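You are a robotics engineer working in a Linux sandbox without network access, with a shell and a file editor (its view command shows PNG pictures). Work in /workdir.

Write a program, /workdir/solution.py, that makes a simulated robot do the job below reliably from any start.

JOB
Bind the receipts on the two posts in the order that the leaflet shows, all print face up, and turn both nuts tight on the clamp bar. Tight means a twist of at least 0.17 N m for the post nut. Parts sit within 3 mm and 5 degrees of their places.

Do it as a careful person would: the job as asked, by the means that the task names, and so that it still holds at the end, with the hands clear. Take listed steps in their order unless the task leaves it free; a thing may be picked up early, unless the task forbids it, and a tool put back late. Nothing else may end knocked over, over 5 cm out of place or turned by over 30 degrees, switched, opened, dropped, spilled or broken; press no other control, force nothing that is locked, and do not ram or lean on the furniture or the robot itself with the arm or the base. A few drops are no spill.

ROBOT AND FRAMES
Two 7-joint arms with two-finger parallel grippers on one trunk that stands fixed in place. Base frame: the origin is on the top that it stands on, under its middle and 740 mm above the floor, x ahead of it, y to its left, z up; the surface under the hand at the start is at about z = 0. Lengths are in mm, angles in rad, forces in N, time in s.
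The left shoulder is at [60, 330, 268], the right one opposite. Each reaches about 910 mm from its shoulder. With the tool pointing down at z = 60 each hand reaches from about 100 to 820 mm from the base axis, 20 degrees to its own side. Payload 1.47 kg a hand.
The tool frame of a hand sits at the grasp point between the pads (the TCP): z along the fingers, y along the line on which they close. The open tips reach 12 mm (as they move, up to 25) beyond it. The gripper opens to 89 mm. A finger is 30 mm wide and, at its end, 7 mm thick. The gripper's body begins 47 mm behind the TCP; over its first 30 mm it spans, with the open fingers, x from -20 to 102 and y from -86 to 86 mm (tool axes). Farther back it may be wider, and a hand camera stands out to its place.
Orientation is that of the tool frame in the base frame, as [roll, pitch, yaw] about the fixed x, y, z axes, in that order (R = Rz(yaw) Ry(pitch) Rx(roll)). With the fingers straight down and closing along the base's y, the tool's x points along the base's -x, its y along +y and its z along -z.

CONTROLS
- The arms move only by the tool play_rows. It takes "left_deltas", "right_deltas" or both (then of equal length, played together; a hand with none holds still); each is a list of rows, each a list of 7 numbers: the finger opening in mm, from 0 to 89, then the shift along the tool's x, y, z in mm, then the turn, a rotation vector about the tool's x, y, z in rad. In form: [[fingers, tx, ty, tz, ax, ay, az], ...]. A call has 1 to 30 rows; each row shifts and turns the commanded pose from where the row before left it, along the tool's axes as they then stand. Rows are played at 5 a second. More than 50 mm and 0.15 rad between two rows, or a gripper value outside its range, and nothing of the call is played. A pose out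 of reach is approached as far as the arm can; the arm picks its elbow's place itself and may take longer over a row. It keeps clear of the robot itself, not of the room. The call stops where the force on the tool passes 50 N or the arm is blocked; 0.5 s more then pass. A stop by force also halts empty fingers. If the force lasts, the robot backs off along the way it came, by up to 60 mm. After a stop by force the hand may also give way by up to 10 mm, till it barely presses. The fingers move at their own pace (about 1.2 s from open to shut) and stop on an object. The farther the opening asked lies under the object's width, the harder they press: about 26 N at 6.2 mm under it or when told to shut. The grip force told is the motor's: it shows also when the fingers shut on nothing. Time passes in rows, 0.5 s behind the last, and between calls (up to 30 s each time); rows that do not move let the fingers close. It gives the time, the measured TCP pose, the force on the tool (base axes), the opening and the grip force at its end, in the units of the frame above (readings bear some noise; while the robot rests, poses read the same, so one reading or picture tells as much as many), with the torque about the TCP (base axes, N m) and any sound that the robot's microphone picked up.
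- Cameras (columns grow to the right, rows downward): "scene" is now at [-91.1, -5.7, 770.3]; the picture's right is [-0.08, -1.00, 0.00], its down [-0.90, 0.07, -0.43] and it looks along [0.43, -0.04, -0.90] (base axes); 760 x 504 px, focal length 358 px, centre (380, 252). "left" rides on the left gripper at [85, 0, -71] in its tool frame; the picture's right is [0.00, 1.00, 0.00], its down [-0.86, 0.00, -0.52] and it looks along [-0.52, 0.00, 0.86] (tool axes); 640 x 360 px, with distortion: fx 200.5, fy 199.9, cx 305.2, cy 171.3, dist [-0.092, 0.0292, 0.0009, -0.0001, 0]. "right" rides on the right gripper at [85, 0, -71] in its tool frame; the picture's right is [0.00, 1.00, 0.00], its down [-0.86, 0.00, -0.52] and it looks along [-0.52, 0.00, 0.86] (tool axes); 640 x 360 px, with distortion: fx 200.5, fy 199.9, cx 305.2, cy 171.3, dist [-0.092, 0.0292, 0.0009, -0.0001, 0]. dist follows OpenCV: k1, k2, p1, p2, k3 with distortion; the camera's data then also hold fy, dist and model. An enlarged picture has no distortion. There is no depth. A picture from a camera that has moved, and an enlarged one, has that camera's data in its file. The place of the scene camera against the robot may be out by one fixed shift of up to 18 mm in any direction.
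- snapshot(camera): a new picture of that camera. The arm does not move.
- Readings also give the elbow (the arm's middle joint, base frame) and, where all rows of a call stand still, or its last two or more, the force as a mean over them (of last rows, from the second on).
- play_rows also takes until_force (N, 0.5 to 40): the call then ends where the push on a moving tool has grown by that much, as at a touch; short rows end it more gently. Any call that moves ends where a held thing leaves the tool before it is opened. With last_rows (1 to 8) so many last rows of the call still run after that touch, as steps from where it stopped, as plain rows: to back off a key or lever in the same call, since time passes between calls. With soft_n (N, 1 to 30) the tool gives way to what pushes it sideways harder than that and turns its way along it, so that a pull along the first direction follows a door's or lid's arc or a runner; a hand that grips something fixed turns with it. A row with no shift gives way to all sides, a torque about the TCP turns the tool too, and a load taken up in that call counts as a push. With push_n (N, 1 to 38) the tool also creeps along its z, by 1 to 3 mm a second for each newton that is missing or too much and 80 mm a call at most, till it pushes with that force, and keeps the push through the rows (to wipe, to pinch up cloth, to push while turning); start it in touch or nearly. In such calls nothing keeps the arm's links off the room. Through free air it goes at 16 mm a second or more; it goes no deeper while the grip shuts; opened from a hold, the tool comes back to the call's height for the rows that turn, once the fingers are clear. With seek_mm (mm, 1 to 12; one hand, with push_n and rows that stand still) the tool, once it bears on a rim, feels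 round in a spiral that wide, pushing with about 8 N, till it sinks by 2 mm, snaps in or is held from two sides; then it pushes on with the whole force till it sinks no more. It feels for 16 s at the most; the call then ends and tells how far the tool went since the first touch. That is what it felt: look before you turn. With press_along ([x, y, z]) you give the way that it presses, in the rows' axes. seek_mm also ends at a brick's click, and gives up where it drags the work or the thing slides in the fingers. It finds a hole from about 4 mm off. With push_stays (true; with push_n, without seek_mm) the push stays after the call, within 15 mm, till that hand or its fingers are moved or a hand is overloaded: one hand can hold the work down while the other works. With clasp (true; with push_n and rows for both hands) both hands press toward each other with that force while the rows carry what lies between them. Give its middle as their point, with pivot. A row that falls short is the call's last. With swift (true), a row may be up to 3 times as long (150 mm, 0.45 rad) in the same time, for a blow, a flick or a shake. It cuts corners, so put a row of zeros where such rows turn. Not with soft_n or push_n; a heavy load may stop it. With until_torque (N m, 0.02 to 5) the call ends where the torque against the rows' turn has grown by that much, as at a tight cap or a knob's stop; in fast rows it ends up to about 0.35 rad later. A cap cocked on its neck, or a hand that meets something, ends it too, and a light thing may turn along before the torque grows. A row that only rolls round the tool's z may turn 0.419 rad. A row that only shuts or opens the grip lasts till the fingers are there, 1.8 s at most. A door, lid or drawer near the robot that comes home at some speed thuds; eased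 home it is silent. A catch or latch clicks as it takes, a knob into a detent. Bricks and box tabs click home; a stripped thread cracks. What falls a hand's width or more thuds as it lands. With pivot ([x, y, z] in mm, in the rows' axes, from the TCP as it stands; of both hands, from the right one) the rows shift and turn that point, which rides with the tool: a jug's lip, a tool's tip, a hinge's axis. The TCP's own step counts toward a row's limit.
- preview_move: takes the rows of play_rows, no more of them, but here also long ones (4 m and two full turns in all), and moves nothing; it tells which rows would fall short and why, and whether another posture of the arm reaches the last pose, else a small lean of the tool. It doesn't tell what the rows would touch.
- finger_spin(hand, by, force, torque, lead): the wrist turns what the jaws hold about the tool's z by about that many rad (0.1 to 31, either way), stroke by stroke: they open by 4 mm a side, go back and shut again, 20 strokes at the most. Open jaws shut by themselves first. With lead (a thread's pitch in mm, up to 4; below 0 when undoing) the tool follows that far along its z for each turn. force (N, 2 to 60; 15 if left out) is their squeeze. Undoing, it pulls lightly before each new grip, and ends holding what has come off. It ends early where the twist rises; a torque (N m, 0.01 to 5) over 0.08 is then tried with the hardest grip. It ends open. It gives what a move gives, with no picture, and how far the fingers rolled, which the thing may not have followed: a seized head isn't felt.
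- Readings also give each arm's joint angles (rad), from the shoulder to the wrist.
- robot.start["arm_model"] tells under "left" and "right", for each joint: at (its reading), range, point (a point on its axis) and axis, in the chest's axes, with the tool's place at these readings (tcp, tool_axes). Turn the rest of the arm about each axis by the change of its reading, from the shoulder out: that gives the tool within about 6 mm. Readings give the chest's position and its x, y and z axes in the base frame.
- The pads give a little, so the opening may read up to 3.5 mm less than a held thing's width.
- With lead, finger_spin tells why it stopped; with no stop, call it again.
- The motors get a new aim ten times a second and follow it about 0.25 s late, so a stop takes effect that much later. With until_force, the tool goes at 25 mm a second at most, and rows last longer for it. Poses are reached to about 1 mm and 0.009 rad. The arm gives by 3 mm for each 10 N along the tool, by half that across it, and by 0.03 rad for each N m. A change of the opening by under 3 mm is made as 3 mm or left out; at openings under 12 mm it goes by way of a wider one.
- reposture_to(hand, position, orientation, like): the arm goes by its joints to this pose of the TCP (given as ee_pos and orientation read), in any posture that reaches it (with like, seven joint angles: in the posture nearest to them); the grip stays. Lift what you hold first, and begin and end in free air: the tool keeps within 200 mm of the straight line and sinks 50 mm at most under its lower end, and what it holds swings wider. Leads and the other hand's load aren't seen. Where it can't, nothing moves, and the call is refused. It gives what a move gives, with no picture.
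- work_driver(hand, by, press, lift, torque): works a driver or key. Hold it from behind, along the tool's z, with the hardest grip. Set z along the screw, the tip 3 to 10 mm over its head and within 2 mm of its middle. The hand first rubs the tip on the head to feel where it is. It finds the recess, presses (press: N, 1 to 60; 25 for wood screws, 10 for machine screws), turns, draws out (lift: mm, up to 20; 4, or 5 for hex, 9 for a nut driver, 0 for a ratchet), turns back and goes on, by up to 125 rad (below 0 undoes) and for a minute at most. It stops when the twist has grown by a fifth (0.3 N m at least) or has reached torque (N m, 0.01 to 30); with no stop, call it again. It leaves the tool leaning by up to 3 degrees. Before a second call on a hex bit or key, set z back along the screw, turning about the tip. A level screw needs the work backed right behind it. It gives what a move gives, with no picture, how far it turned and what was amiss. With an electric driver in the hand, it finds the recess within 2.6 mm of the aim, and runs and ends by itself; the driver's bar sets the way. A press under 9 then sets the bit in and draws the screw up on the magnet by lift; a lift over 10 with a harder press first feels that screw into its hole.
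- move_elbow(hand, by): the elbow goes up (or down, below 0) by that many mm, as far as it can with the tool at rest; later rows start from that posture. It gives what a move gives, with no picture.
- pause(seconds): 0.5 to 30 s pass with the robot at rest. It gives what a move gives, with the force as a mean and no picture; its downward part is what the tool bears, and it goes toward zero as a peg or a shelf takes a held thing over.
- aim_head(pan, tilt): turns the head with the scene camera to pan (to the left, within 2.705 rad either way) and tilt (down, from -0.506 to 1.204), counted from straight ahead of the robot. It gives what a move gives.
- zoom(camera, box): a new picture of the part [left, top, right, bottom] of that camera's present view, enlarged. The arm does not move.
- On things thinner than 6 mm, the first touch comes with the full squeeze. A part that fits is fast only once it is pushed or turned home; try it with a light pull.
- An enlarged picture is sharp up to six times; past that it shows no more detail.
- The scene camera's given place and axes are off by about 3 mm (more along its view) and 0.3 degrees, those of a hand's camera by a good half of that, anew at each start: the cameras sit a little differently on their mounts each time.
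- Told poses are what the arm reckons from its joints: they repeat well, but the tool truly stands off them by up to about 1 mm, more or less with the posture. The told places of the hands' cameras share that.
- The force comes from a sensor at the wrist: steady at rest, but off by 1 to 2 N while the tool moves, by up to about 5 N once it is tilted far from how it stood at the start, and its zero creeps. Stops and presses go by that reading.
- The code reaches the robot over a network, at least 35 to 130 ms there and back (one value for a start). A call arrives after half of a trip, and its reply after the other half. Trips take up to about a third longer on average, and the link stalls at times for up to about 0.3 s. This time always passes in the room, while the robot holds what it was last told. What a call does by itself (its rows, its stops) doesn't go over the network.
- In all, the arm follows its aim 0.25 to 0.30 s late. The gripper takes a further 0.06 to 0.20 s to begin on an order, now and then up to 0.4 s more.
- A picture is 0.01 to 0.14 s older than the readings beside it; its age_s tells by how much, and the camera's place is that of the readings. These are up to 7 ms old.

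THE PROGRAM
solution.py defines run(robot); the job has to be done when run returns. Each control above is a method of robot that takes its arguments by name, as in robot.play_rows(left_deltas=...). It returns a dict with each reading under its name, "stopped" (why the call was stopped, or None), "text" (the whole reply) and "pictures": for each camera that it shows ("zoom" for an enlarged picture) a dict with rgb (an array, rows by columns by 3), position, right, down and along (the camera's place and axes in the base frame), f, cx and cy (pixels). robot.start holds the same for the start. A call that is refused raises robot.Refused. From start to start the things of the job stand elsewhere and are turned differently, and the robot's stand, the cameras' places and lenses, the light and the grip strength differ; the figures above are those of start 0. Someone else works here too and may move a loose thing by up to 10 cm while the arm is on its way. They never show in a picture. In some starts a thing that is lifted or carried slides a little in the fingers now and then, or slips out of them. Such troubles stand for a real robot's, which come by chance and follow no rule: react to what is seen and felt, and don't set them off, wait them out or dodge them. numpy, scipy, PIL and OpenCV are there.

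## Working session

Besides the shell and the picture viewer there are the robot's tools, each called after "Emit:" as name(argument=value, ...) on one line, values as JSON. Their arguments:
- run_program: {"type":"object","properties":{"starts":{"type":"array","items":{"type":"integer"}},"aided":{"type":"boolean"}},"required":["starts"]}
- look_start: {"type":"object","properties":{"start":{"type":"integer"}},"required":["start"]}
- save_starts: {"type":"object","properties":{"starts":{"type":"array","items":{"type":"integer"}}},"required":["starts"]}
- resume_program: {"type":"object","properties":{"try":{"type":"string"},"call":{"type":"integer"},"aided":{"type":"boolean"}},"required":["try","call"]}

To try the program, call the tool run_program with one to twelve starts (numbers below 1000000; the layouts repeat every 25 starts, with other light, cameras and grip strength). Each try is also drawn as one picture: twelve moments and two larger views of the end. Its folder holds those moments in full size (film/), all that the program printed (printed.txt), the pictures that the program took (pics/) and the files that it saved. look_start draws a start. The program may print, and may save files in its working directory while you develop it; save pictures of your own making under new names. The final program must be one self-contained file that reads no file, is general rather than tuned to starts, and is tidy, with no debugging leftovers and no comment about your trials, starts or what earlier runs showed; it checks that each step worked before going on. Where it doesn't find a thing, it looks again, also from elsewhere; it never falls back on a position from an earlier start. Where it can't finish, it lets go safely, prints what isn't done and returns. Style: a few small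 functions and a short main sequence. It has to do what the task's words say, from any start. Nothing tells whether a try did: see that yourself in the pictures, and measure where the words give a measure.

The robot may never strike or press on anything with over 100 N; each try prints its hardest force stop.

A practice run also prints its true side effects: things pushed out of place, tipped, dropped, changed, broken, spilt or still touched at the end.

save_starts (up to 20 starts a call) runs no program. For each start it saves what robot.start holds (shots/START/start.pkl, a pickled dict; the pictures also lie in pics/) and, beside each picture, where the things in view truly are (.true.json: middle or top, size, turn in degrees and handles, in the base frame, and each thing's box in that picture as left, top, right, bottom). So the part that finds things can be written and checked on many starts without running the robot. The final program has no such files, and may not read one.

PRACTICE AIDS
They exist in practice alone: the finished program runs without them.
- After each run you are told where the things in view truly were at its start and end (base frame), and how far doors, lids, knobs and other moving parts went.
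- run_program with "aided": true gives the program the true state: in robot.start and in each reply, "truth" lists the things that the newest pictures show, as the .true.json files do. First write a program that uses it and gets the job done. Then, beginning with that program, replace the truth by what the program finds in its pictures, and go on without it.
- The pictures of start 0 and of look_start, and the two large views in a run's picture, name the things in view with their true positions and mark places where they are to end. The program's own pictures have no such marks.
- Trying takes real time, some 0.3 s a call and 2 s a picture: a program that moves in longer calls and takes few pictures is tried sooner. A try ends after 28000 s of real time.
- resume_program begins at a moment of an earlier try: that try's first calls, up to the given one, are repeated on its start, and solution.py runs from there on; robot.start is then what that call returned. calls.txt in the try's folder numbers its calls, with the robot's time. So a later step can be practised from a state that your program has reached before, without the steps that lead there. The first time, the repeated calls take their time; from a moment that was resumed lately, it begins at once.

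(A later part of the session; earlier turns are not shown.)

```bash
cd /workdir; cat -n src/d_job.py | sed -n 1,380p
```

```text
     1	
     2	
     3	# ---------------------------------------------------------------- finding
     4	
     5	ELBOW_ROOM = 270    # nearer than this to an arm's base, the binder is hard to work at
     6	CELL = 3            # of the map of the top
     7	GRID = np.stack(np.meshgrid(np.arange(0, 540, CELL), np.arange(-560, 420, CELL), 0), -1)[:, :, 0]
     8	POST_BLOCKS = tuple((np.eye(4), (x - 4, y - 4, 0), (x + 4, y + 4, z)) for x, y, z in POSTS)
     9	
    10	
    11	class Job:
    12	    """The robot, and what is known of the binder: the pose of its back and the parts on its posts."""
    13	
    14	    def __init__(self, robot):
    15	        self.arms, self.head = [Arm(robot, "right"), Arm(robot, "left")], Head(robot)
    16	        self.binder, self.stack = None, []
    17	        self.held = None        # hand, part and the tool pose at which it was taken
    18	        self.tried = []         # holds or stances that were tried in the present step
    19	        self.setbacks = 0       # how many that step has had
    20	        self.room = None        # how far the bare wood reaches round each cell of the top
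    21	        self.chance = np.random.default_rng(0)
    22	
    23	    def park(self, but=None):
    24	        for arm in self.arms:
    25	            if arm is not but:
    26	                arm.park()
    27	
    28	    def seat(self, part, post=0):
    29	        """The place of the next part, in the frame of the back."""
    30	        top = sum(below.size[2] for below, _ in self.stack if below != NUT) + part.size[2]
    31	        return level(*POSTS[post, :2], top) if part == NUT else level(-6, 15.5 * (part == BAR), top)
    32	
    33	    def blocks(self):
    34	        """The stack, in the frame of the back."""
    35	        return tuple(as_block(part, seat) for part, seat in self.stack)
    36	
    37	    def is_bound(self, part, place):
    38	        """Whether this is a nut on a post, or another part in its seat."""
    39	        seats = [self.seat(NUT, post) for post in range(2)] if part.nut else [at for bound, at in self.stack if bound == part]
    40	        return any(np.linalg.norm((self.binder @ seat - place)[:3, 3]) < 15 for seat in seats)
    41	
    42	    def room_at(self, points):
    43	        return np.nan_to_num(sample(self.room, (points - GRID[0, 0, :2]) / CELL))
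    44	
    45	    def at_binder(self, place):
    46	        return (np.abs(apply(inv(self.binder), place[:3, 3])[:2]) < (150, 75)).all()
    47	
    48	
    49	def top_sheet(stack):
    50	    """The uppermost sheet of the binder, with what stands on it, and its seat."""
    51	    part, seat = ([(BACK, np.eye(4))] + [item for item in stack if item[0] not in (BAR, NUT)])[-1]
    52	    above = tuple(as_block(*item) for item in stack if item[0] in (BAR, NUT))
    53	    return part if part == BACK else replace(part, label=(), load=moved(inv(seat), POST_BLOCKS + above)), seat
    54	
    55	
    56	def calibrate(arm):
    57	    """Finds where the camera sits on the hand, by where it sees the fingers."""
    58	    picture = arm.look(space_round(FINGERS, arm.tool, 12))
    59	    place, (quality,) = fit(picture, FINGERS, arm.tool, (10, 0.002))
    60	    note("calibrate", arm.name, quality, apply(inv(place), picture["position"]), keep("fingers", picture, part=FINGERS, place=place))  #D
    61	    if quality > GOOD:
    62	        arm.eye = apply(inv(place), picture["position"])
    63	
    64	
    65	def overview(camera, middle, extent):
    66	    return camera.look(apply(middle, np.c_[box_corners(-1, -1, 1, 1) * extent, np.zeros(4)]))
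    67	
    68	
    69	def survey(job):
    70	    """Cameras that overlook the top, each with the middle and the extent of its share: the head, then the hands."""
    71	    for _ in range(2):
    72	        job.park()
    73	        yield job.head, level(240, -80, 0), (290, 560)
    74	    for arm, y in zip(np.repeat(job.arms, 2), (-450, -130, 130, 400)):
    75	        job.park(but=arm)
    76	        arm.opening = 89
    77	        arm.travel(level(job.chance.uniform(340, 400), y + job.chance.uniform(-40, 40), 300) @ DOWN)
    78	        yield arm, level(240, y, 0), (290, 340)
    79	
    80	
    81	def identify(camera, options, place, blocks=(), extent=35, fallen=False):
    82	    """In which of these ways an enlarged picture shows the part to lie near this place, and its pose or None."""
    83	    picture, blocks = camera.look(space_round(options[0], place, extent - 5)), [*blocks, *camera.blocks()]
    84	    best = GOOD, None, options[0]
    85	    for anyhow in range(1 + fallen):
    86	        for part in options if best[0] < 0.75 else ():
    87	            plane = along_ray(picture, place, place[2, 3] + part.size[2] - options[0].size[2])
    88	            best = max(best, (*detect(picture, part, plane, (extent, extent), blocks, anyhow), part), key=lambda fit: fit[0])
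    89	    note("examine", best[2].name, best[2].lie, best[0], best[1], tried()[:best[1] is None], keep("examine", picture, part=best[2], place=place, blocks=blocks, extent=extent, fallen=fallen, found=best[1]))  #D
    90	    return best[2], best[1]
    91	
    92	
    93	def examine(camera, part, place, blocks=(), extent=35, fallen=False):
    94	    """The part's pose, or None if it does not lie so near this place."""
    95	    return identify(camera, [part], place, blocks, extent, fallen)[1]
    96	
    97	
    98	def sightings(job, options, height, fallen=False, looks=6):
    99	    """In which way and at which level pose a part is seen to lie. The survey goes on only as far as they are asked for."""
   100	    part = options[0]
   101	    for camera, middle, extent in itertools.islice(survey(job), looks):
   102	        picture, seen = overview(camera, middle, extent), []
   103	        note("survey", part.name, keep("survey", picture, part=part, place=raised(middle, height), extent=extent, blocks=camera.blocks()))  #D
   104	        for patch in patches(picture, part, raised(middle, height), extent, 7 if part.nut else 4):
   105	            seen += [found for found in [identify(camera, options, patch, fallen=fallen)] if found[1] is not None]
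   106	            if seen and not part.nut:
   107	                break
   108	        for lie, place in sorted(seen, key=lambda found: found[1][1, 3]):
   109	            top = height + lie.size[2] - part.size[2]
   110	            yield lie, level(*place[:2, 3], place[2, 3] if fallen and place[2, 3] > top + 25 else top, yaw_of(place))
   111	
   112	
   113	def place_binder(job, top, seat, place):
   114	    """Takes the binder's pose from that of its uppermost sheet. The posts hide which way round a sheet lies."""
   115	    yaw = yaw_of(place)
   116	    if top != BACK:
   117	        yaw = yaw_of(job.binder) + wrap(2 * (yaw - yaw_of(job.binder))) / 2
   118	    job.binder = level(*place[:2, 3], BACK.size[2], yaw) @ level(-seat[0, 3], 0, 0)
   119	
   120	
   121	def find_binder(job):
   122	    """Finds the binder by its uppermost sheet. If that is covered, the last pose seen stands."""
   123	    top, seat = top_sheet(job.stack)
   124	    for _, place in sightings(job, [top], BACK.size[2] + seat[2, 3], looks=6 if job.binder is None else 1):
   125	        return place_binder(job, top, seat, place)
   126	    if job.binder is None:
   127	        raise NotFound("the binder is not to be seen")
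   128	
   129	
   130	def map_top(job):
   131	    """Notes how far the bare wood reaches round each point of the top."""
   132	    camera, middle, extent = next(survey(job))
   133	    picture = overview(camera, middle, extent)
   134	    tints = np.nan_to_num(tint(sample(picture["smooth"], project(picture, GRID))) - picture["wood"], nan=9)
   135	    rough = cv2.morphologyEx(tints[..., 2], cv2.MORPH_GRADIENT, np.ones((3, 3))) > 0.22
   136	    bare = (np.abs(cv2.blur(tints, (3, 3))) < (0.1, 0.14, 0.6)).all(-1) & ~rough
   137	    job.room = CELL * cv2.distanceTransform(np.pad(bare, 1).astype(np.uint8), cv2.DIST_L2, 5)[1:-1, 1:-1]
   138	    keep("spots", picture, part=BACK, spots=[], bare=bare)  #D
   139	
   140	
   141	def free_spots(job, part):
   142	    """Level poses for the part on bare wood where the hands work at ease, the roomiest first."""
   143	    map_top(job)
   144	    nearest, elbow_room = (190, ELBOW_ROOM + 20) if part == BACK else (130, 230)
   145	    easy = (GRID[..., 0] > nearest) & (GRID[..., 0] < 420)
   146	    for arm in job.arms:
   147	        easy &= np.linalg.norm(GRID[..., :2] - arm.base, axis=2) > elbow_room
   148	    angles = np.arange(8) * np.pi / 8
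   149	    ends = (part.size[0] - part.size[1]) / 2 * np.c_[np.cos(angles), np.sin(angles)]
   150	    rooms = [np.min([job.room_at(GRID[..., :2] + way * end) for way in (-1, 0, 1)], 0) for end in ends]
   151	    score = np.minimum(np.max(rooms, 0), 80) - np.linalg.norm(GRID - (280, 0, 0), axis=2) / 40
   152	    score, spots = score * easy, []
   153	    while len(spots) < 5 and score.max() > part.size[1] / 2 + 5:
   154	        at = np.unravel_index(score.argmax(), score.shape)
   155	        spots.append(level(*GRID[at][:2], part.size[2], angles[np.argmax([each[at] for each in rooms])]))
   156	        score[np.linalg.norm(GRID - GRID[at], axis=2) < 70] = 0
   157	    note("spots", *spots)  #D
   158	    return spots
   159	
   160	
   161	# ---------------------------------------------------------------- picking up and putting down
   162	
   163	def holding(part, place, turn, offset, lean):
   164	    """A tool pose in the frame of the part, with the fingers along its long sides and clear of what lies under it."""
   165	    depth = {BACK: 7, BAR: 7, BAR_ON_EDGE: 7, NUT: 11, NUT_ON_EDGE: 20, NUT_FACE_DOWN: 16}.get(part, min(10, part.size[2]))
   166	    if part.tab and 8 < place[2, 3] < 19:       # on the rails of its rest
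   167	        depth = 6
   168	    tips = level(0, 0, 15 * abs(np.sin(lean)) - depth, turn) @ level(offset, 0, 0) @ DOWN @ pose(turn=(0, lean, 0))
   169	    return drawn_back(tips, fingertip(part.size[1]))
   170	
   171	
   172	def symmetric(part, place):
   173	    """The poses in which the part looks as it does at this one."""
   174	    count = {NUT: 8, NUT_FACE_DOWN: 8, BAR: 2, BAR_ON_EDGE: 2}.get(part, 1)
   175	    return [place @ level(0, 0, 0, 2 * np.pi * i / count) for i in range(count)]
   176	
   177	
   178	def bumps(job, part, tool):
   179	    """Whether the gripper, open round this part, would touch the posts or the stack."""
   180	    top = job.seat(COVER)[2, 3] - COVER.size[2]
   181	    points = [contour(outline(BACK), np.zeros(3))[:, :3], contour(outline(COVER, -2), np.zeros(3), top, top)[:, :3] - (6, 0, 0),
   182	              *(POSTS - (0, 0, below) for below in range(0, 70, 10))]
   183	    x, y, z = apply(inv(tool) @ job.binder, np.vstack(points)).T
   184	    aside = abs(y) - part.size[1] / 2
   185	    fingers = (abs(x) < 20) & (aside > 4) & (aside < np.where(z < -8, 48, 18)) & (z < 15)
   186	    body = (abs(x) < 24 - z / 7) & (abs(y) < 65) & (z < -44)
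   187	    camera = (x > 55) & (x < 107) & (abs(y) < 22) & (z < -44)
   188	    return (fingers | body | camera).any()
   189	
   190	
   191	def wrist_reach(arm, tool):
   192	    return np.linalg.norm(drawn_back(tool, 270)[:2, 3] - arm.base)
   193	
   194	
   195	def awkwardness(job, arm, part, tool):
   196	    """Grows with the reach, the wrist's winding, and the hand's nearness to its base, the binder and other things."""
   197	    wide = part.size[1] / 2 + 47
   198	    foremost = apply(tool, [(0, wide, -12), (0, -wide, -12), (102, 0, -50), (-40, 0, -150), (-50, 0, -270)])[:, 0].max()
   199	    clutter = 0
   200	    if tilt_of(tool) > 0.9:
   201	        clutter = (job.room_at(apply(tool, [[(0, 0, -back) for back in range(60, 300, 40)]])[..., :2]) < 15).mean()
   202	    return (np.linalg.norm(tool[:2, 3] - arm.base) / 400 + abs(arm.twist(tool)) / 8 + max(0, foremost - 490) / 30
   203	            + max(0, 215 - wrist_reach(arm, tool)) / 8 + 20 * bumps(job, part, tool) + 2 * clutter)
   204	
   205	
   206	def grasps(part):
   207	    """Turn, offset along the part and lean of the holds to choose from. What has fallen over is held so that it can be swung back."""
   208	    all_round = np.arange(24) * np.pi / 12
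   209	    if part == NUT:
   210	        return [(turn, 3 * (lean > 0), lean) for turn in all_round for lean in (0, 0.25, 0.5, 0.7, 0.85)]
   211	    if part == FINGERTIP:
   212	        return itertools.product(all_round[::2], [14], (0.25, 0.5, 0.75))
   213	    if part.nut:
   214	        return [(0, 5, -0.2), (0, 5, 0)] if part == NUT_ON_EDGE else [(turn, 10, 1.15) for turn in all_round]
   215	    if part.lie == "face down":
   216	        return [*itertools.product((0, np.pi), (-45, -30), (1.0, 0.85)), *itertools.product((0, np.pi), (0, -25), [0.25])]
   217	    offsets = (-6, 6, -25, -35, -50) if part == BACK else (0, -25, 25) if part.tab else (0, -20, 20, -45)
   218	    return itertools.product((0, np.pi), offsets, (0, 0.25, 0.45, 0.65))
   219	
   220	
   221	def tipped(part, hold):
   222	    """The tool's pose over a spot from which the part, once let go, falls one step nearer to lying as it should."""
   223	    if part.sheet and tilt_of(hold) > 0.8:
   224	        return level(-hold[0, 3], 0, 0) @ hold @ pose(turn=(0, -2, 0))
   225	    return hold @ pose(turn={BAR_ON_EDGE: (0.65, 0, 0), NUT_ON_EDGE: (0, 1.2, 0), NUT_FACE_DOWN: (0, -1.4, 0)}.get(part, (0, 0, 0)))
   226	
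   227	
   228	def same_footing(part, tool, other):
   229	    """Whether the fingers come down in the same places at these two poses."""
   230	    tips = [apply(each, (0, 0, fingertip(part.size[1]))) for each in (tool, other)]
   231	    return np.linalg.norm(tips[0] - tips[1]) < 12 and abs(tool[:3, 1] @ other[:3, 1]) > 0.98
   232	
   233	
   234	def choose(job, part, place, onward=None):
   235	    """The plainest hand and hold that reach the part and, if there are any, one of the paths onward."""
   236	    def cost(option):
   237	        arm, (_, offset, lean), hold = option
   238	        flush = part.thin and (part == COVER or job.setbacks or job.tried)     # only a fingertip's corner gets at its edge
   239	        worn = sum(1.5 for earlier in job.tried if same_footing(part, place @ hold, earlier))
   240	        best = {"flat": (0, 0.25 * bool(flush)), "on edge": (0, -0.2), "face down": (-45, 1.0)}[part.lie]
   241	        return awkwardness(job, arm, part, place @ hold) + abs(offset - best[0]) / 25 + 8 * abs(lean - best[1]) + worn
   242	
   243	    options = [(arm, grasp, holding(part, place, *grasp)) for arm in job.arms for grasp in grasps(part)]
   244	    for arm, grasp, hold in sorted(options, key=cost):
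   245	        tool, above = place @ hold, hover(place @ hold)
   246	        if abs(arm.twist(above)) < 3.05 and 185 < wrist_reach(arm, above) < 760 and not bumps(job, part, tool):
   247	            paths = onward(arm, hold) if onward else [[above]]
   248	            if paths:
   249	                job.park(but=arm)
   250	                there = [above, tool, above]
   251	                if arm.reaches(there) and any(arm.reaches(there + arm.route(above, p[0]) + p[1:]) for p in paths):
   252	                    note("choose", arm.name, np.array(grasp), cost((arm, grasp, hold)))  #D
   253	                    return arm, grasp
   254	    raise OutOfReach("no hand reaches the " + part.name)
   255	
   256	
   257	def take(arm, part, tool):
   258	    """Goes down round the part and grips it. Tells whether it is between the fingers.
   259	
   260	    The fingers reach farther as they shut, so the hand feels for what lies under the part and leaves room for that.
   261	    """
   262	    arm.opening = part.size[1] + 10
   263	    growth = fingertip(part.size[1]) - fingertip(arm.opening)
   264	    beyond = 3 / -tool[2, 2] if part.thin else 1
   265	    if arm.move(hover(tool), drawn_back(tool, min(85, TRAVEL - tool[2, 3]))):
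   266	        touched = not arm.move(drawn_back(tool, -growth - beyond), until_force=4)
   267	        short = growth - (inv(tool) @ arm.tool)[2, 3]
   268	        if short < 7:
   269	            arm.move(drawn_back(tool, short - 0.5 if touched and (part.thin or short > 0.5) else 0))
   270	            arm.grip(part.size[1] - 7)
   271	        note("take", part.name, tool, "short", short, (inv(tool) @ arm.tool)[:3, 3], "width", arm.width)  #D
   272	    if not arm.holds(part):
   273	        release(arm, part)
   274	    return arm.holds(part)
   275	
   276	
   277	def release(arm, part):
   278	    arm.grip(part.size[1] + 9)
   279	    arm.move(hover(arm.aim), step=25)
   280	
   281	
   282	def grasp_at(job, part, place, onward=None):
   283	    """Looks at the part from close by and grips it. Returns the hand and the tool's pose in the frame of the part."""
   284	    for _ in range(4):
   285	        arm, grasp = choose(job, part, place, onward)
   286	        arm.opening = 89
   287	        arm.travel(hover(place @ holding(part, place, *grasp)))
   288	        expected, place = place, examine(arm, part, place, fallen=job.setbacks > 0)
   289	        if place is None or job.is_bound(part, place) and not job.is_bound(part, expected):
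   290	            raise NotFound("the %s is no longer where it was seen" % part.name)
   291	        place = min(symmetric(part, place), key=lambda same: np.linalg.norm(turn_of(inv(expected) @ same)))
   292	        if np.linalg.norm(turn_of(inv(expected) @ place)) < 0.2 and abs(place[2, 3] - expected[2, 3]) < 15:
   293	            job.tried.append(place @ holding(part, place, *grasp))
   294	            if take(arm, part, job.tried[-1]):
   295	                return arm, inv(place) @ arm.aim
   296	    raise NoGrip("the %s could not be gripped" % part.name)
   297	
   298	
   299	def lowest(part, place):
   300	    rim = outline(part)
   301	    return min(apply(place, np.c_[rim, np.full(len(rim), z)])[:, 2].min() for z in (0, -part.size[2]))
   302	
   303	
   304	def pick(job, part, place, onward):
   305	    """Grips the part and lifts it. At the binder it may be jammed on a post, so it is levelled and drawn straight up."""
   306	    if tilt_of(place) > 0.3 and lowest(part, place) < 12 and job.setbacks % 3:
   307	        raise NoGrip("the %s leans on something" % part.name)
   308	    arm, hold = grasp_at(job, part, place, onward)
   309	    job.held, place = (arm, part, arm.aim), arm.aim @ inv(hold)
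   310	    if job.at_binder(place):
   311	        levelled = level(*place[:2, 3], place[2, 3] + 65 * np.sin(tilt_of(place)) + 2, yaw_of(place)) @ hold
   312	        arm.move(levelled, at_height(levelled, TRAVEL), step=8, until_force=15)
   313	    else:
   314	        arm.move(drawn_back(arm.aim, 25), step=12)
   315	    arm.move(hover(arm.aim), step=30)
   316	    if not arm.holds(part):
   317	        raise Setback("the %s slipped out" % part.name)
   318	    return arm, hold
   319	
   320	
   321	def fetch(job, part, onward):
   322	    """Finds the part and lifts it. If it lies badly for that, it is put right instead, which counts as a setback."""
   323	    fallen = job.setbacks > 0
   324	    for lie, place in sightings(job, lies(part), part.size[2] + 12 * part.thin, fallen):
   325	        if fallen or lie != part:
   326	            lie, place = identify(visit(job, place), lies(part), raised(place, part.size[2] - lie.size[2]), fallen=fallen)
   327	        if place is None or job.is_bound(part, place):
   328	            continue
   329	        try:
   330	            if lie == part:
   331	                with contextlib.suppress(OutOfReach):
   332	                    return pick(job, part, place, onward)
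   333	            set_aside(job, lie, place)
   334	        except NotFound:
   335	            continue
   336	        except (OutOfReach, NoGrip):
   337	            if not fallen:
   338	                raise
   339	            drag(job, lie, place)
   340	        raise Setback("the %s had to be put right first" % part.name)
   341	    raise NotFound("the %s is not to be seen" % part.name)
   342	
   343	
   344	def put_down(job, tool):
   345	    """Lowers what is held until it rests, about at this tool pose, and lets go."""
   346	    arm, part, _ = job.held
   347	    arm.move(raised(drawn_back(tool, 20), 20))
   348	    arm.move(raised(tool, 10), raised(tool, -2), until_force=4)
   349	    release(arm, part)
   350	    job.held = None
   351	
   352	
   353	def set_aside(job, part, place=None):
   354	    """Lays the part on a free spot and returns that. One that has fallen over is set down slanted, so that it falls back."""
   355	    turns = (0, 4) if part.lie == "flat" and not part.nut else (0, 4, 2, 6, 1, 3, 5, 7)
   356	    spots = [spot @ level(0, 0, 0, turn * np.pi / 4) for spot in free_spots(job, part) for turn in turns]
   357	
   358	    def paths(arm, hold):
   359	        tool = tipped(part, hold)
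   360	        tools = [at_height(spot, -lowest(part, tool @ inv(hold))) @ tool for spot in spots]
   361	        return [[raised(hover(tool), max(0, tool[2, 3] - 35)), tool] for tool in tools if abs(arm.twist(tool)) < 2.8
   362	                and 215 < wrist_reach(arm, tool) < 700 and awkwardness(job, arm, part, tool) < 3 and not near_wall(hover(tool))][:6]
   363	
   364	    arm, hold = fetch(job, part, paths) if place is None else pick(job, part, place, paths)
   365	    above, tool = reachable(arm, paths(arm, hold))[0]
   366	    arm.move(at_height(arm.aim, above[2, 3]))
   367	    arm.travel(above)
   368	    put_down(job, tool)
   369	    return tool @ inv(hold)
   370	
   371	
   372	def drag(job, part, place):
   373	    """Presses a fingertip on the part and slides it off the binder and toward bare wood, to lie flat and clear."""
   374	    def merit(way):
   375	        return job.at_binder(place) * way @ away / np.linalg.norm(way) / np.linalg.norm(away) - np.linalg.norm(way) / 300
   376	
   377	    beside = apply(inv(job.binder), place[:3, 3])
   378	    away = (place[:3, 3] - apply(job.binder, (np.clip(beside[0], -45, 45), 0, 0)))[:2]
   379	    ways = [spot[:2, 3] - place[:2, 3] + 1e-3 for spot in free_spots(job, part)]
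   380	    way = max([*ways, 400 * away / np.linalg.norm(away)], key=merit)
```

```bash
cd /workdir; cat -n src/d_job.py | sed -n 380,740p
```

```text
   380	    way = max([*ways, 400 * away / np.linalg.norm(away)], key=merit)
   381	    way *= np.clip(np.linalg.norm(way), 50, 100) / np.linalg.norm(way)
   382	    inner = np.maximum(0, np.array(part.size[:2]) / 2 - 14) * job.chance.choice((0.3, 1, 1))
   383	    point = level(*apply(place, (*np.clip(200 * (way @ place[:2, :2]) / np.linalg.norm(way), -inner, inner), 0)))
   384	    arm, grasp = choose(job, FINGERTIP, point, lambda _, hold: [[level(*way, 0) @ point @ hold]])
   385	    tool = point @ holding(FINGERTIP, point, *grasp)
   386	    arm.opening = 0
   387	    arm.travel(hover(tool))
   388	    arm.move(drawn_back(tool, 40))
   389	    arm.move(drawn_back(tool, -15), step=2.5, until_force=3)
   390	    note("drag", part.name, place, way, "short", -(inv(tool) @ arm.tool)[2, 3])  #D
   391	    arm.move(level(*way, 0) @ arm.aim, step=7, push_n=4, press_along=(-arm.aim[2, :3]).tolist())
   392	    note("dragged", arm.tool)  #D
   393	    arm.lift()
   394	
   395	
   396	def make_room(job):
   397	    """Moves the empty binder to where both hands get at it."""
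   398	    if min(np.linalg.norm(job.binder[:2, 3] - arm.base) for arm in job.arms) < ELBOW_ROOM:
   399	        job.binder = set_aside(job, BACK)
   400	
   401	
   402	def reachable(arm, paths):
   403	    paths = [path for path in paths if arm.reaches(path)]
   404	    if not paths:
   405	        raise Setback("the %s hand cannot get there with what it holds" % arm.name)
   406	    return paths
   407	
   408	
   409	def recover(job):
   410	    """Puts back what is held and clears the hands away."""
   411	    if job.held and job.held[0].holds(job.held[1]):
   412	        arm, _, tool = job.held
   413	        arm.lift()
   414	        arm.move(*arm.route(arm.aim, hover(tool)))
   415	        put_down(job, tool)
   416	    job.held = None
   417	    for arm in job.arms:
   418	        if not arm.parked:
   419	            arm.grip(arm.width + 10)
   420	            arm.park()
   421	
   422	
   423	# ---------------------------------------------------------------- binding
   424	
   425	def viewpoint(tool, side):
   426	    """From where the hand sees the binder beside what it holds."""
   427	    ahead = level(*tool[:2, 3], TRAVEL, yaw_of(tool))
   428	    return ahead @ level(-30, 105 * side, 0) @ inv(ahead) @ at_height(tool, TRAVEL)
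   429	
   430	
   431	def ways_to(job, part, seat):
   432	    """Gives, for a hand and a hold, the paths from a viewpoint to the seat."""
   433	    def paths(arm, hold):
   434	        goals = [job.binder @ same @ hold for same in symmetric(part, seat)]
   435	        goals = [goal for goal in goals if abs(arm.twist(goal)) < 2.95 and (part != NUT or tilt_of(goal) < 0.2)
   436	                 and wrist_reach(arm, goal) > 200 and not bumps(job, part, goal)]
   437	        goals = sorted(goals, key=lambda goal: abs(arm.twist(goal)))[:3]
   438	        return [[view, at_height(goal, TRAVEL), goal] for goal in goals
   439	                for view in sorted((viewpoint(goal, 1), viewpoint(goal, -1)), key=lambda view: np.linalg.norm((view - arm.aim)[:2, 3]))
   440	                if view[0, 3] < 480]
   441	    return paths
   442	
   443	
   444	def in_hand(arm, part, hold):
   445	    """The tool's pose in the frame of the held part, as the camera sees it."""
   446	    guess = arm.tool @ inv(hold)
   447	    picture = arm.look(space_round(part, guess, 12))
   448	    place, shares = fit(picture, part, guess, (3, 0.03) if part == NUT else (6, 0.15), arm.blocks())
   449	    note("in hand", np.array(shares), inv(guess) @ place, keep("held", picture, part=part, place=place, guess=guess, blocks=arm.blocks(), tool=arm.tool))  #D
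   450	    if shares[0] < GOOD or not arm.holds(part):
   451	        raise Setback("the %s is not in the hand as it should be" % part.name)
   452	    return inv(place) @ arm.tool
   453	
   454	
   455	def spot_binder(job, arm, stack, blocks=(), extent=35):
   456	    """Brings the binder's pose up to date by the uppermost sheet of this stack. Tells whether that was seen."""
   457	    top, seat = top_sheet(stack)
   458	    place = examine(arm, top, job.binder @ seat, blocks, extent)
   459	    if place is not None:
   460	        place_binder(job, top, seat, place)
   461	    return place is not None
   462	
   463	
   464	def measure_posts(job, arm, blocks):
   465	    """Refines the binder's pose by the back and its posts. Tells whether they were seen."""
   466	    picture = arm.look(np.vstack([space_round(BACK, job.binder, 15), apply(job.binder, POSTS + (0, 0, 8))]))
   467	    back, blocks, place = replace(BACK, load=job.blocks()), [*blocks, *arm.blocks()], job.binder
   468	    for _ in range(2):
   469	        place, shares = fit(picture, back, level(*place[:2, 3], BACK.size[2], yaw_of(place)), (1.5, 0.002), blocks)
   470	    note("posts", np.array(shares), place, keep("binder", picture, part=back, place=place, guess=job.binder, blocks=blocks, tool=arm.tool))  #D
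   471	    seen = min(shares[0], np.mean(shares)) > GOOD
   472	    if seen:
   473	        job.binder = place
   474	    return seen
   475	
   476	
   477	def line_up(job, arm, part, seat, hold, attempt):
   478	    """Measures the held part and the posts, and brings its holes just over them. Returns the tool's goal, or None."""
   479	    paths = reachable(arm, ways_to(job, part, seat)(arm, hold))
   480	    view, _, goal = paths[attempt % len(paths)]
   481	    seat, expected = inv(job.binder) @ goal @ inv(hold), job.binder
   482	    arm.travel(view)
   483	    hold = in_hand(arm, part, hold)
   484	    blocks = [as_block(part, arm.tool @ inv(hold))]
   485	    if not spot_binder(job, arm, job.stack, blocks) and not measure_posts(job, arm, blocks):
   486	        arm.travel(raised(view, 110) @ pose((60, 0, 0)))
   487	        spot_binder(job, arm, job.stack, [as_block(part, arm.tool @ inv(hold))], 130)
   488	        return None
   489	    shifted = np.linalg.norm(apply(job.binder, POSTS) - apply(expected, POSTS), axis=1).max() > 45
   490	    if shifted or not measure_posts(job, arm, blocks):
   491	        return None
   492	    above = raised(job.binder @ seat @ hold, POSTS[0, 2] + 14 + part.size[2] - seat[2, 3])
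   493	    arm.move(at_height(above, max(TRAVEL, above[2, 3])), above)
   494	    return job.binder @ seat @ in_hand(arm, part, hold)
   495	
   496	
   497	def lower(arm, part, goal):
   498	    """Slides the part down the posts, feeling for the way where it catches. Tells whether it may be let go."""
   499	    goal = raised(goal, {BAR: -0.7, COVER: 1.5, NUT: 6}.get(part, 6 if part.thin else 0))
   500	
   501	    def caught():
   502	        return arm.tool[2, 3] > goal[2, 3] + 1.9 and arm.holds(part)
   503	
   504	    arm.sink(goal)
   505	    note("lower: left", arm.tool[2, 3] - goal[2, 3])  #D
   506	    for _ in range(0 if arm.stretched else 2):
   507	        if caught():
   508	            arm.move(at_height(arm.aim, goal[2, 3]), step=4, until_force=7)
   509	            note("pushed: left", arm.tool[2, 3] - goal[2, 3])  #D
   510	        if caught():
   511	            arm.play(arm.rest(3), push_n=6, seek_mm=2, press_along=(-arm.aim[2, :3]).tolist())
   512	            note("sought: left", arm.tool[2, 3] - goal[2, 3])  #D
   513	    return not caught()
   514	
   515	
   516	def thread(job, part, seat):
   517	    """Fetches the part and puts it on the posts. Returns the hand, which still holds it."""
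   518	    arm, hold = fetch(job, part, ways_to(job, part, seat))
   519	    for attempt in range(6):
   520	        goal = line_up(job, arm, part, seat, hold, attempt)
   521	        if goal is not None:
   522	            if lower(arm, part, goal) or (arm.tool @ inv(hold))[2, 3] < 60:
   523	                return arm
   524	            arm.lift()
   525	    raise Setback("the %s does not go onto the posts" % part.name)
   526	
   527	
   528	def visit(job, place):
   529	    """Brings an empty hand to where it sees this place from the side, if need be past the binder, and returns it."""
   530	    def effort(arm, view, turn):
   531	        behind = (view - place)[:2, 3] @ (job.binder - place)[:2, 3] > 0 and job.at_binder(place)
   532	        turning = 2 if arm.parked else abs(arm.twist(view) - arm.twist(arm.aim)) / 3
   533	        return awkwardness(job, arm, BAR, view) + turning + 3 * behind + 4 * (turn % 2)
   534	
   535	    options = [(arm, viewpoint(level(*place[:3, 3], yaw_of(place) + turn * np.pi / 2) @ DOWN, side), turn)
   536	               for arm in job.arms for turn in range(4) for side in (1, -1)]
   537	    for arm, view, _ in sorted(options, key=lambda option: effort(*option)):
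   538	        job.park(but=arm)
   539	        if abs(arm.twist(view)) < 2.95 and arm.reaches([view]):
   540	            arm.opening = 89
   541	            arm.travel(view)
   542	            return arm
   543	    raise Setback("no hand gets a view")
   544	
   545	
   546	def on_posts(job, part, seat):
   547	    """The part's pose if it is on the posts, at whatever height."""
   548	    arm, model = visit(job, job.binder), replace(part, label=(), load=() if part == NUT else moved(inv(seat), POST_BLOCKS))
   549	    place = examine(arm, model, job.binder @ seat) if spot_binder(job, arm, job.stack + [(part, seat)]) else None
   550	    if place is None or not measure_posts(job, arm, [as_block(part, place)]):
   551	        return None
   552	    place = min(symmetric(part, place), key=lambda same: np.linalg.norm(turn_of(inv(job.binder @ seat) @ same)))
   553	    off = inv(job.binder @ seat) @ place
   554	    note("on posts", part.name, off)  #D
   555	    return place if np.abs(off[:2, 3]).max() < 6 and off[2, 3] > -4 else None
   556	
   557	
   558	def regrip(job, part, place):
   559	    """Takes hold of a part that is on the posts, a nut with the fingers straight down. Returns the hand and the hold."""
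   560	    return grasp_at(job, part, place, lambda _, hold: [[hover(place @ hold)]] * (part != NUT or tilt_of(hold) < 0.1))
   561	
   562	
   563	def bind(job, part, seat):
   564	    """Puts the part on the posts and checks that it lies in its seat."""
   565	    def seated():
   566	        return place is not None and place[2, 3] < (job.binder @ seat)[2, 3] + 2.2
   567	
   568	    place = on_posts(job, part, seat) if job.setbacks else None
   569	    if part == NUT or not seated():
   570	        if place is None:
   571	            arm = thread(job, part, seat)
   572	        else:
   573	            arm, hold = regrip(job, part, place)
   574	            lower(arm, part, at_height(place, (job.binder @ seat)[2, 3]) @ hold)
   575	        job.held = None
   576	        if part == NUT:
   577	            run_down(arm, (job.binder @ seat)[2, 3])
   578	        release(arm, part)
   579	        place = on_posts(job, part, seat)
   580	        if not seated():
   581	            raise Setback("the %s does not lie in its seat" % part.name)
   582	    job.stack.append((part, seat))
   583	
   584	
   585	# ---------------------------------------------------------------- tightening
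   586	
   587	TIGHT = 0.21        # N m, with some margin
   588	FACET = np.pi / 4   # the fingers grip a nut best on its flats, which lie this far apart
   589	WRIST = 2.7         # how far the last joint is turned either way
   590	
   591	
   592	def wind_back(arm, centre, facets):
   593	    """Opens, goes back to the centre, winds the wrist back and grips the nut again. Returns the torque's zero."""
   594	    arm.grip(37)
   595	    arm.aim = arm.tool
   596	    arm.move(level(*centre, yaw_of(arm.tool)) @ DOWN)
   597	    arm.roll(-FACET * facets)
   598	    zero = arm.torque
   599	    arm.grip(15)
   600	    if not arm.holds(NUT):
   601	        raise Setback("the nut is not between the fingers")
   602	    return zero
   603	
   604	
   605	def run_down(arm, top):
   606	    """Spins the gripped nut, whose top is to end at this height, in long strokes until it is snug."""
   607	    centre = (*arm.tool[:2, 3], top - 9.5 + fingertip(NUT.size[1]))
   608	    for stroke in range(16):
   609	        if stroke or arm.wrist > 1:
   610	            wind_back(arm, centre, int((WRIST + arm.wrist) / FACET))
   611	        free = arm.roll(WRIST - arm.wrist, push_n=5, until_torque=0.1)
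   612	        note("  run", arm.tool, "w", arm.width, "wrist", arm.wrist)  #D
   613	        if not free:
   614	            return
   615	    raise Setback("the nut does not get snug")
   616	
   617	
   618	def stances(job, seat):
   619	    """Ways for one hand to turn this nut while the other blocks the far end of the stack, the plainest first.
   620	
   621	    Each gives the blocking hand with its path, and the turning hand with its pose in the middle of a stroke.
   622	    """
   623	    nut, found = job.binder @ seat, []
   624	    far_end = job.binder @ level(-6, 0, 38, np.pi * (seat[0, 3] > 0)) @ level(48, -WAD_SIZE[1] / 2, 0)
   625	    for (blocker, turner), swing, lean, roll in itertools.product(
   626	            itertools.permutations(job.arms), (0, 0.5, 1, 1.5), (0.4, 0.7), (-np.pi / 2, np.pi / 2)):
   627	        slant = level(0, -15 * np.cos(swing) - 6 * np.sin(swing), 0, -swing) @ pose(turn=(0, lean, 0)) @ level(0, 0, 0, roll)
   628	        beside, against = (drawn_back(far_end @ level(0, -gap, 0) @ slant @ DOWN, fingertip(0)) for gap in (12, 0))
   629	        wrist = drawn_back(against, 270)
   630	        grips = [level(*nut[:3, 3], turner.bearing(nut) + twist) @ holding(NUT, nut, 0, 0, 0) for twist in (-1.4, 0, 1.4)]
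   631	        grip = min(grips, key=lambda tool: tool[:2, 0] @ (wrist - nut)[:2, 3])
   632	        reaches = np.array([np.linalg.norm(at[:2, 3] - arm.base) for arm, at in ((blocker, wrist), (turner, nut))])
   633	        crowding = max(0, against[:2, 0] @ (nut - against)[:2, 3])
   634	        if abs(blocker.twist(against)) < 2.7 and reaches.min() > 190 and wrist[0, 3] < 540:
   635	            cost = np.maximum(reaches, 330).sum() + 2 * crowding + 20 * abs(blocker.twist(against)) - 150 * lean
   636	            found.append((cost, blocker, [at_height(beside, TRAVEL), beside, against], turner, grip))
   637	    return [stance[1:] for stance in sorted(found, key=lambda stance: stance[0])]
   638	
   639	
   640	def block(job, seat):
   641	    """Sets one hand against the stack, so that it cannot turn along with this nut. Returns the stance."""
   642	    job.park()
   643	    for blocker, path, turner, grip in stances(job, seat)[len(job.tried):]:
   644	        strokes = [grip @ pose(turn=(0, 0, way * FACET)) for way in (-1, 1)]
   645	        job.tried.append(path)
   646	        if reach_together({blocker: path, turner: [hover(grip), *strokes]}):
   647	            note("stance", blocker.name, path[2], grip)  #D
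   648	            blocker.opening = 0
   649	            blocker.travel(path[0])
   650	            if not blocker.move(path[1], until_force=5):
   651	                raise Setback("something is in the way beside the binder")
   652	            blocker.move(path[2], step=5, until_force=3)
   653	            return blocker, path, turner, grip
   654	    job.tried = []
   655	    raise Setback("the hands cannot both get at the binder")
   656	
   657	
   658	def turn_tight(arm):
   659	    """Turns the gripped nut in short steps until its twist, read at rest, has twice been tight.
   660	
   661	    Returns how far it turned before the first of these readings.
   662	    """
   663	    centre, tight = arm.tool[:3, 3], []
   664	    for step in range(120):
   665	        if step % 8 == 0:
   666	            zero = wind_back(arm, centre, 2 if step else 1)
   667	        arm.roll(FACET / 4)
   668	        note("  turn", arm.tool, "w", arm.width, "twist", arm.torque - zero, "wrist", arm.wrist, "turned", (step + 1) * FACET / 4)  #D
   669	        if arm.torque - zero > TIGHT and arm.holds(NUT):
   670	            tight.append(step * FACET / 4)
   671	        if len(tight) == 2:
   672	            return tight[0]
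   673	    raise Setback("the nut does not get tight")
   674	
   675	
   676	def tighten(job, seat):
   677	    """Tightens a nut that is down. Returns how far it turned."""
   678	    arm = visit(job, job.binder)
   679	    spot_binder(job, arm, job.stack)
   680	    if not measure_posts(job, arm, ()):
   681	        raise Setback("the binder has moved")
   682	    blocker, path, arm, grip = block(job, seat)
   683	    arm.opening = 89
   684	    arm.travel(hover(grip))
   685	    place = examine(arm, NUT, job.binder @ seat)
   686	    if place is None or not take(arm, NUT, level(*place[:2, 3], grip[2, 3], yaw_of(grip)) @ DOWN):
   687	        raise Setback("the nut could not be gripped")
   688	    turned = turn_tight(arm)
   689	    release(arm, NUT)
   690	    blocker.move(path[1])
   691	    arm.park()
   692	    return turned
   693	
   694	
   695	def tighten_both(job):
   696	    """Each nut eases the other as it squeezes the stack, so they are tightened in turn until one stays put."""
   697	    for count, (_, seat) in enumerate(job.stack[-2:] * 4):
   698	        if insist(job, tighten, seat) < 1.2 and count > 0:
   699	            return
   700	    raise Setback("the nuts keep turning")
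   701	
   702	
   703	# ---------------------------------------------------------------- the job
   704	
   705	def insist(job, step, *arguments):
   706	    """Does a step, and after a setback clears up, looks for the binder and begins it anew."""
   707	    job.tried = []
   708	    for job.setbacks in range(12):
   709	        try:
   710	            if job.setbacks and step is not find_binder:
   711	                find_binder(job)
   712	            return step(job, *arguments)
   713	        except Setback as setback:
   714	            print("Setback:", setback)
   715	            trouble = setback
   716	            recover(job)
   717	    raise trouble
   718	
   719	
   720	def run(robot):
   721	    job = Job(robot)
   722	    try:
   723	        for arm in job.arms:
   724	            calibrate(arm)
   725	        insist(job, find_binder)
   726	        insist(job, make_room)
   727	        insist(job, set_aside, COVER)       # it may lie on parts that go on before it
   728	        for part in LEAFLET_ORDER:
   729	            insist(job, bind, part, job.seat(part))
   730	        for post in range(2):
   731	            insist(job, bind, NUT, job.seat(NUT, post))
   732	        tighten_both(job)
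   733	        print("Done: the receipts are bound and both nuts are tight.")
   734	    except (Setback, robot.Refused) as trouble:
   735	        missing = [part.name for part in (*LEAFLET_ORDER, NUT, NUT)[len(job.stack):]]
   736	        print("Not done: %s. Still to do: %s." % (trouble, ", ".join(missing + ["the last tightening"])))
   737	    recover(job)
```

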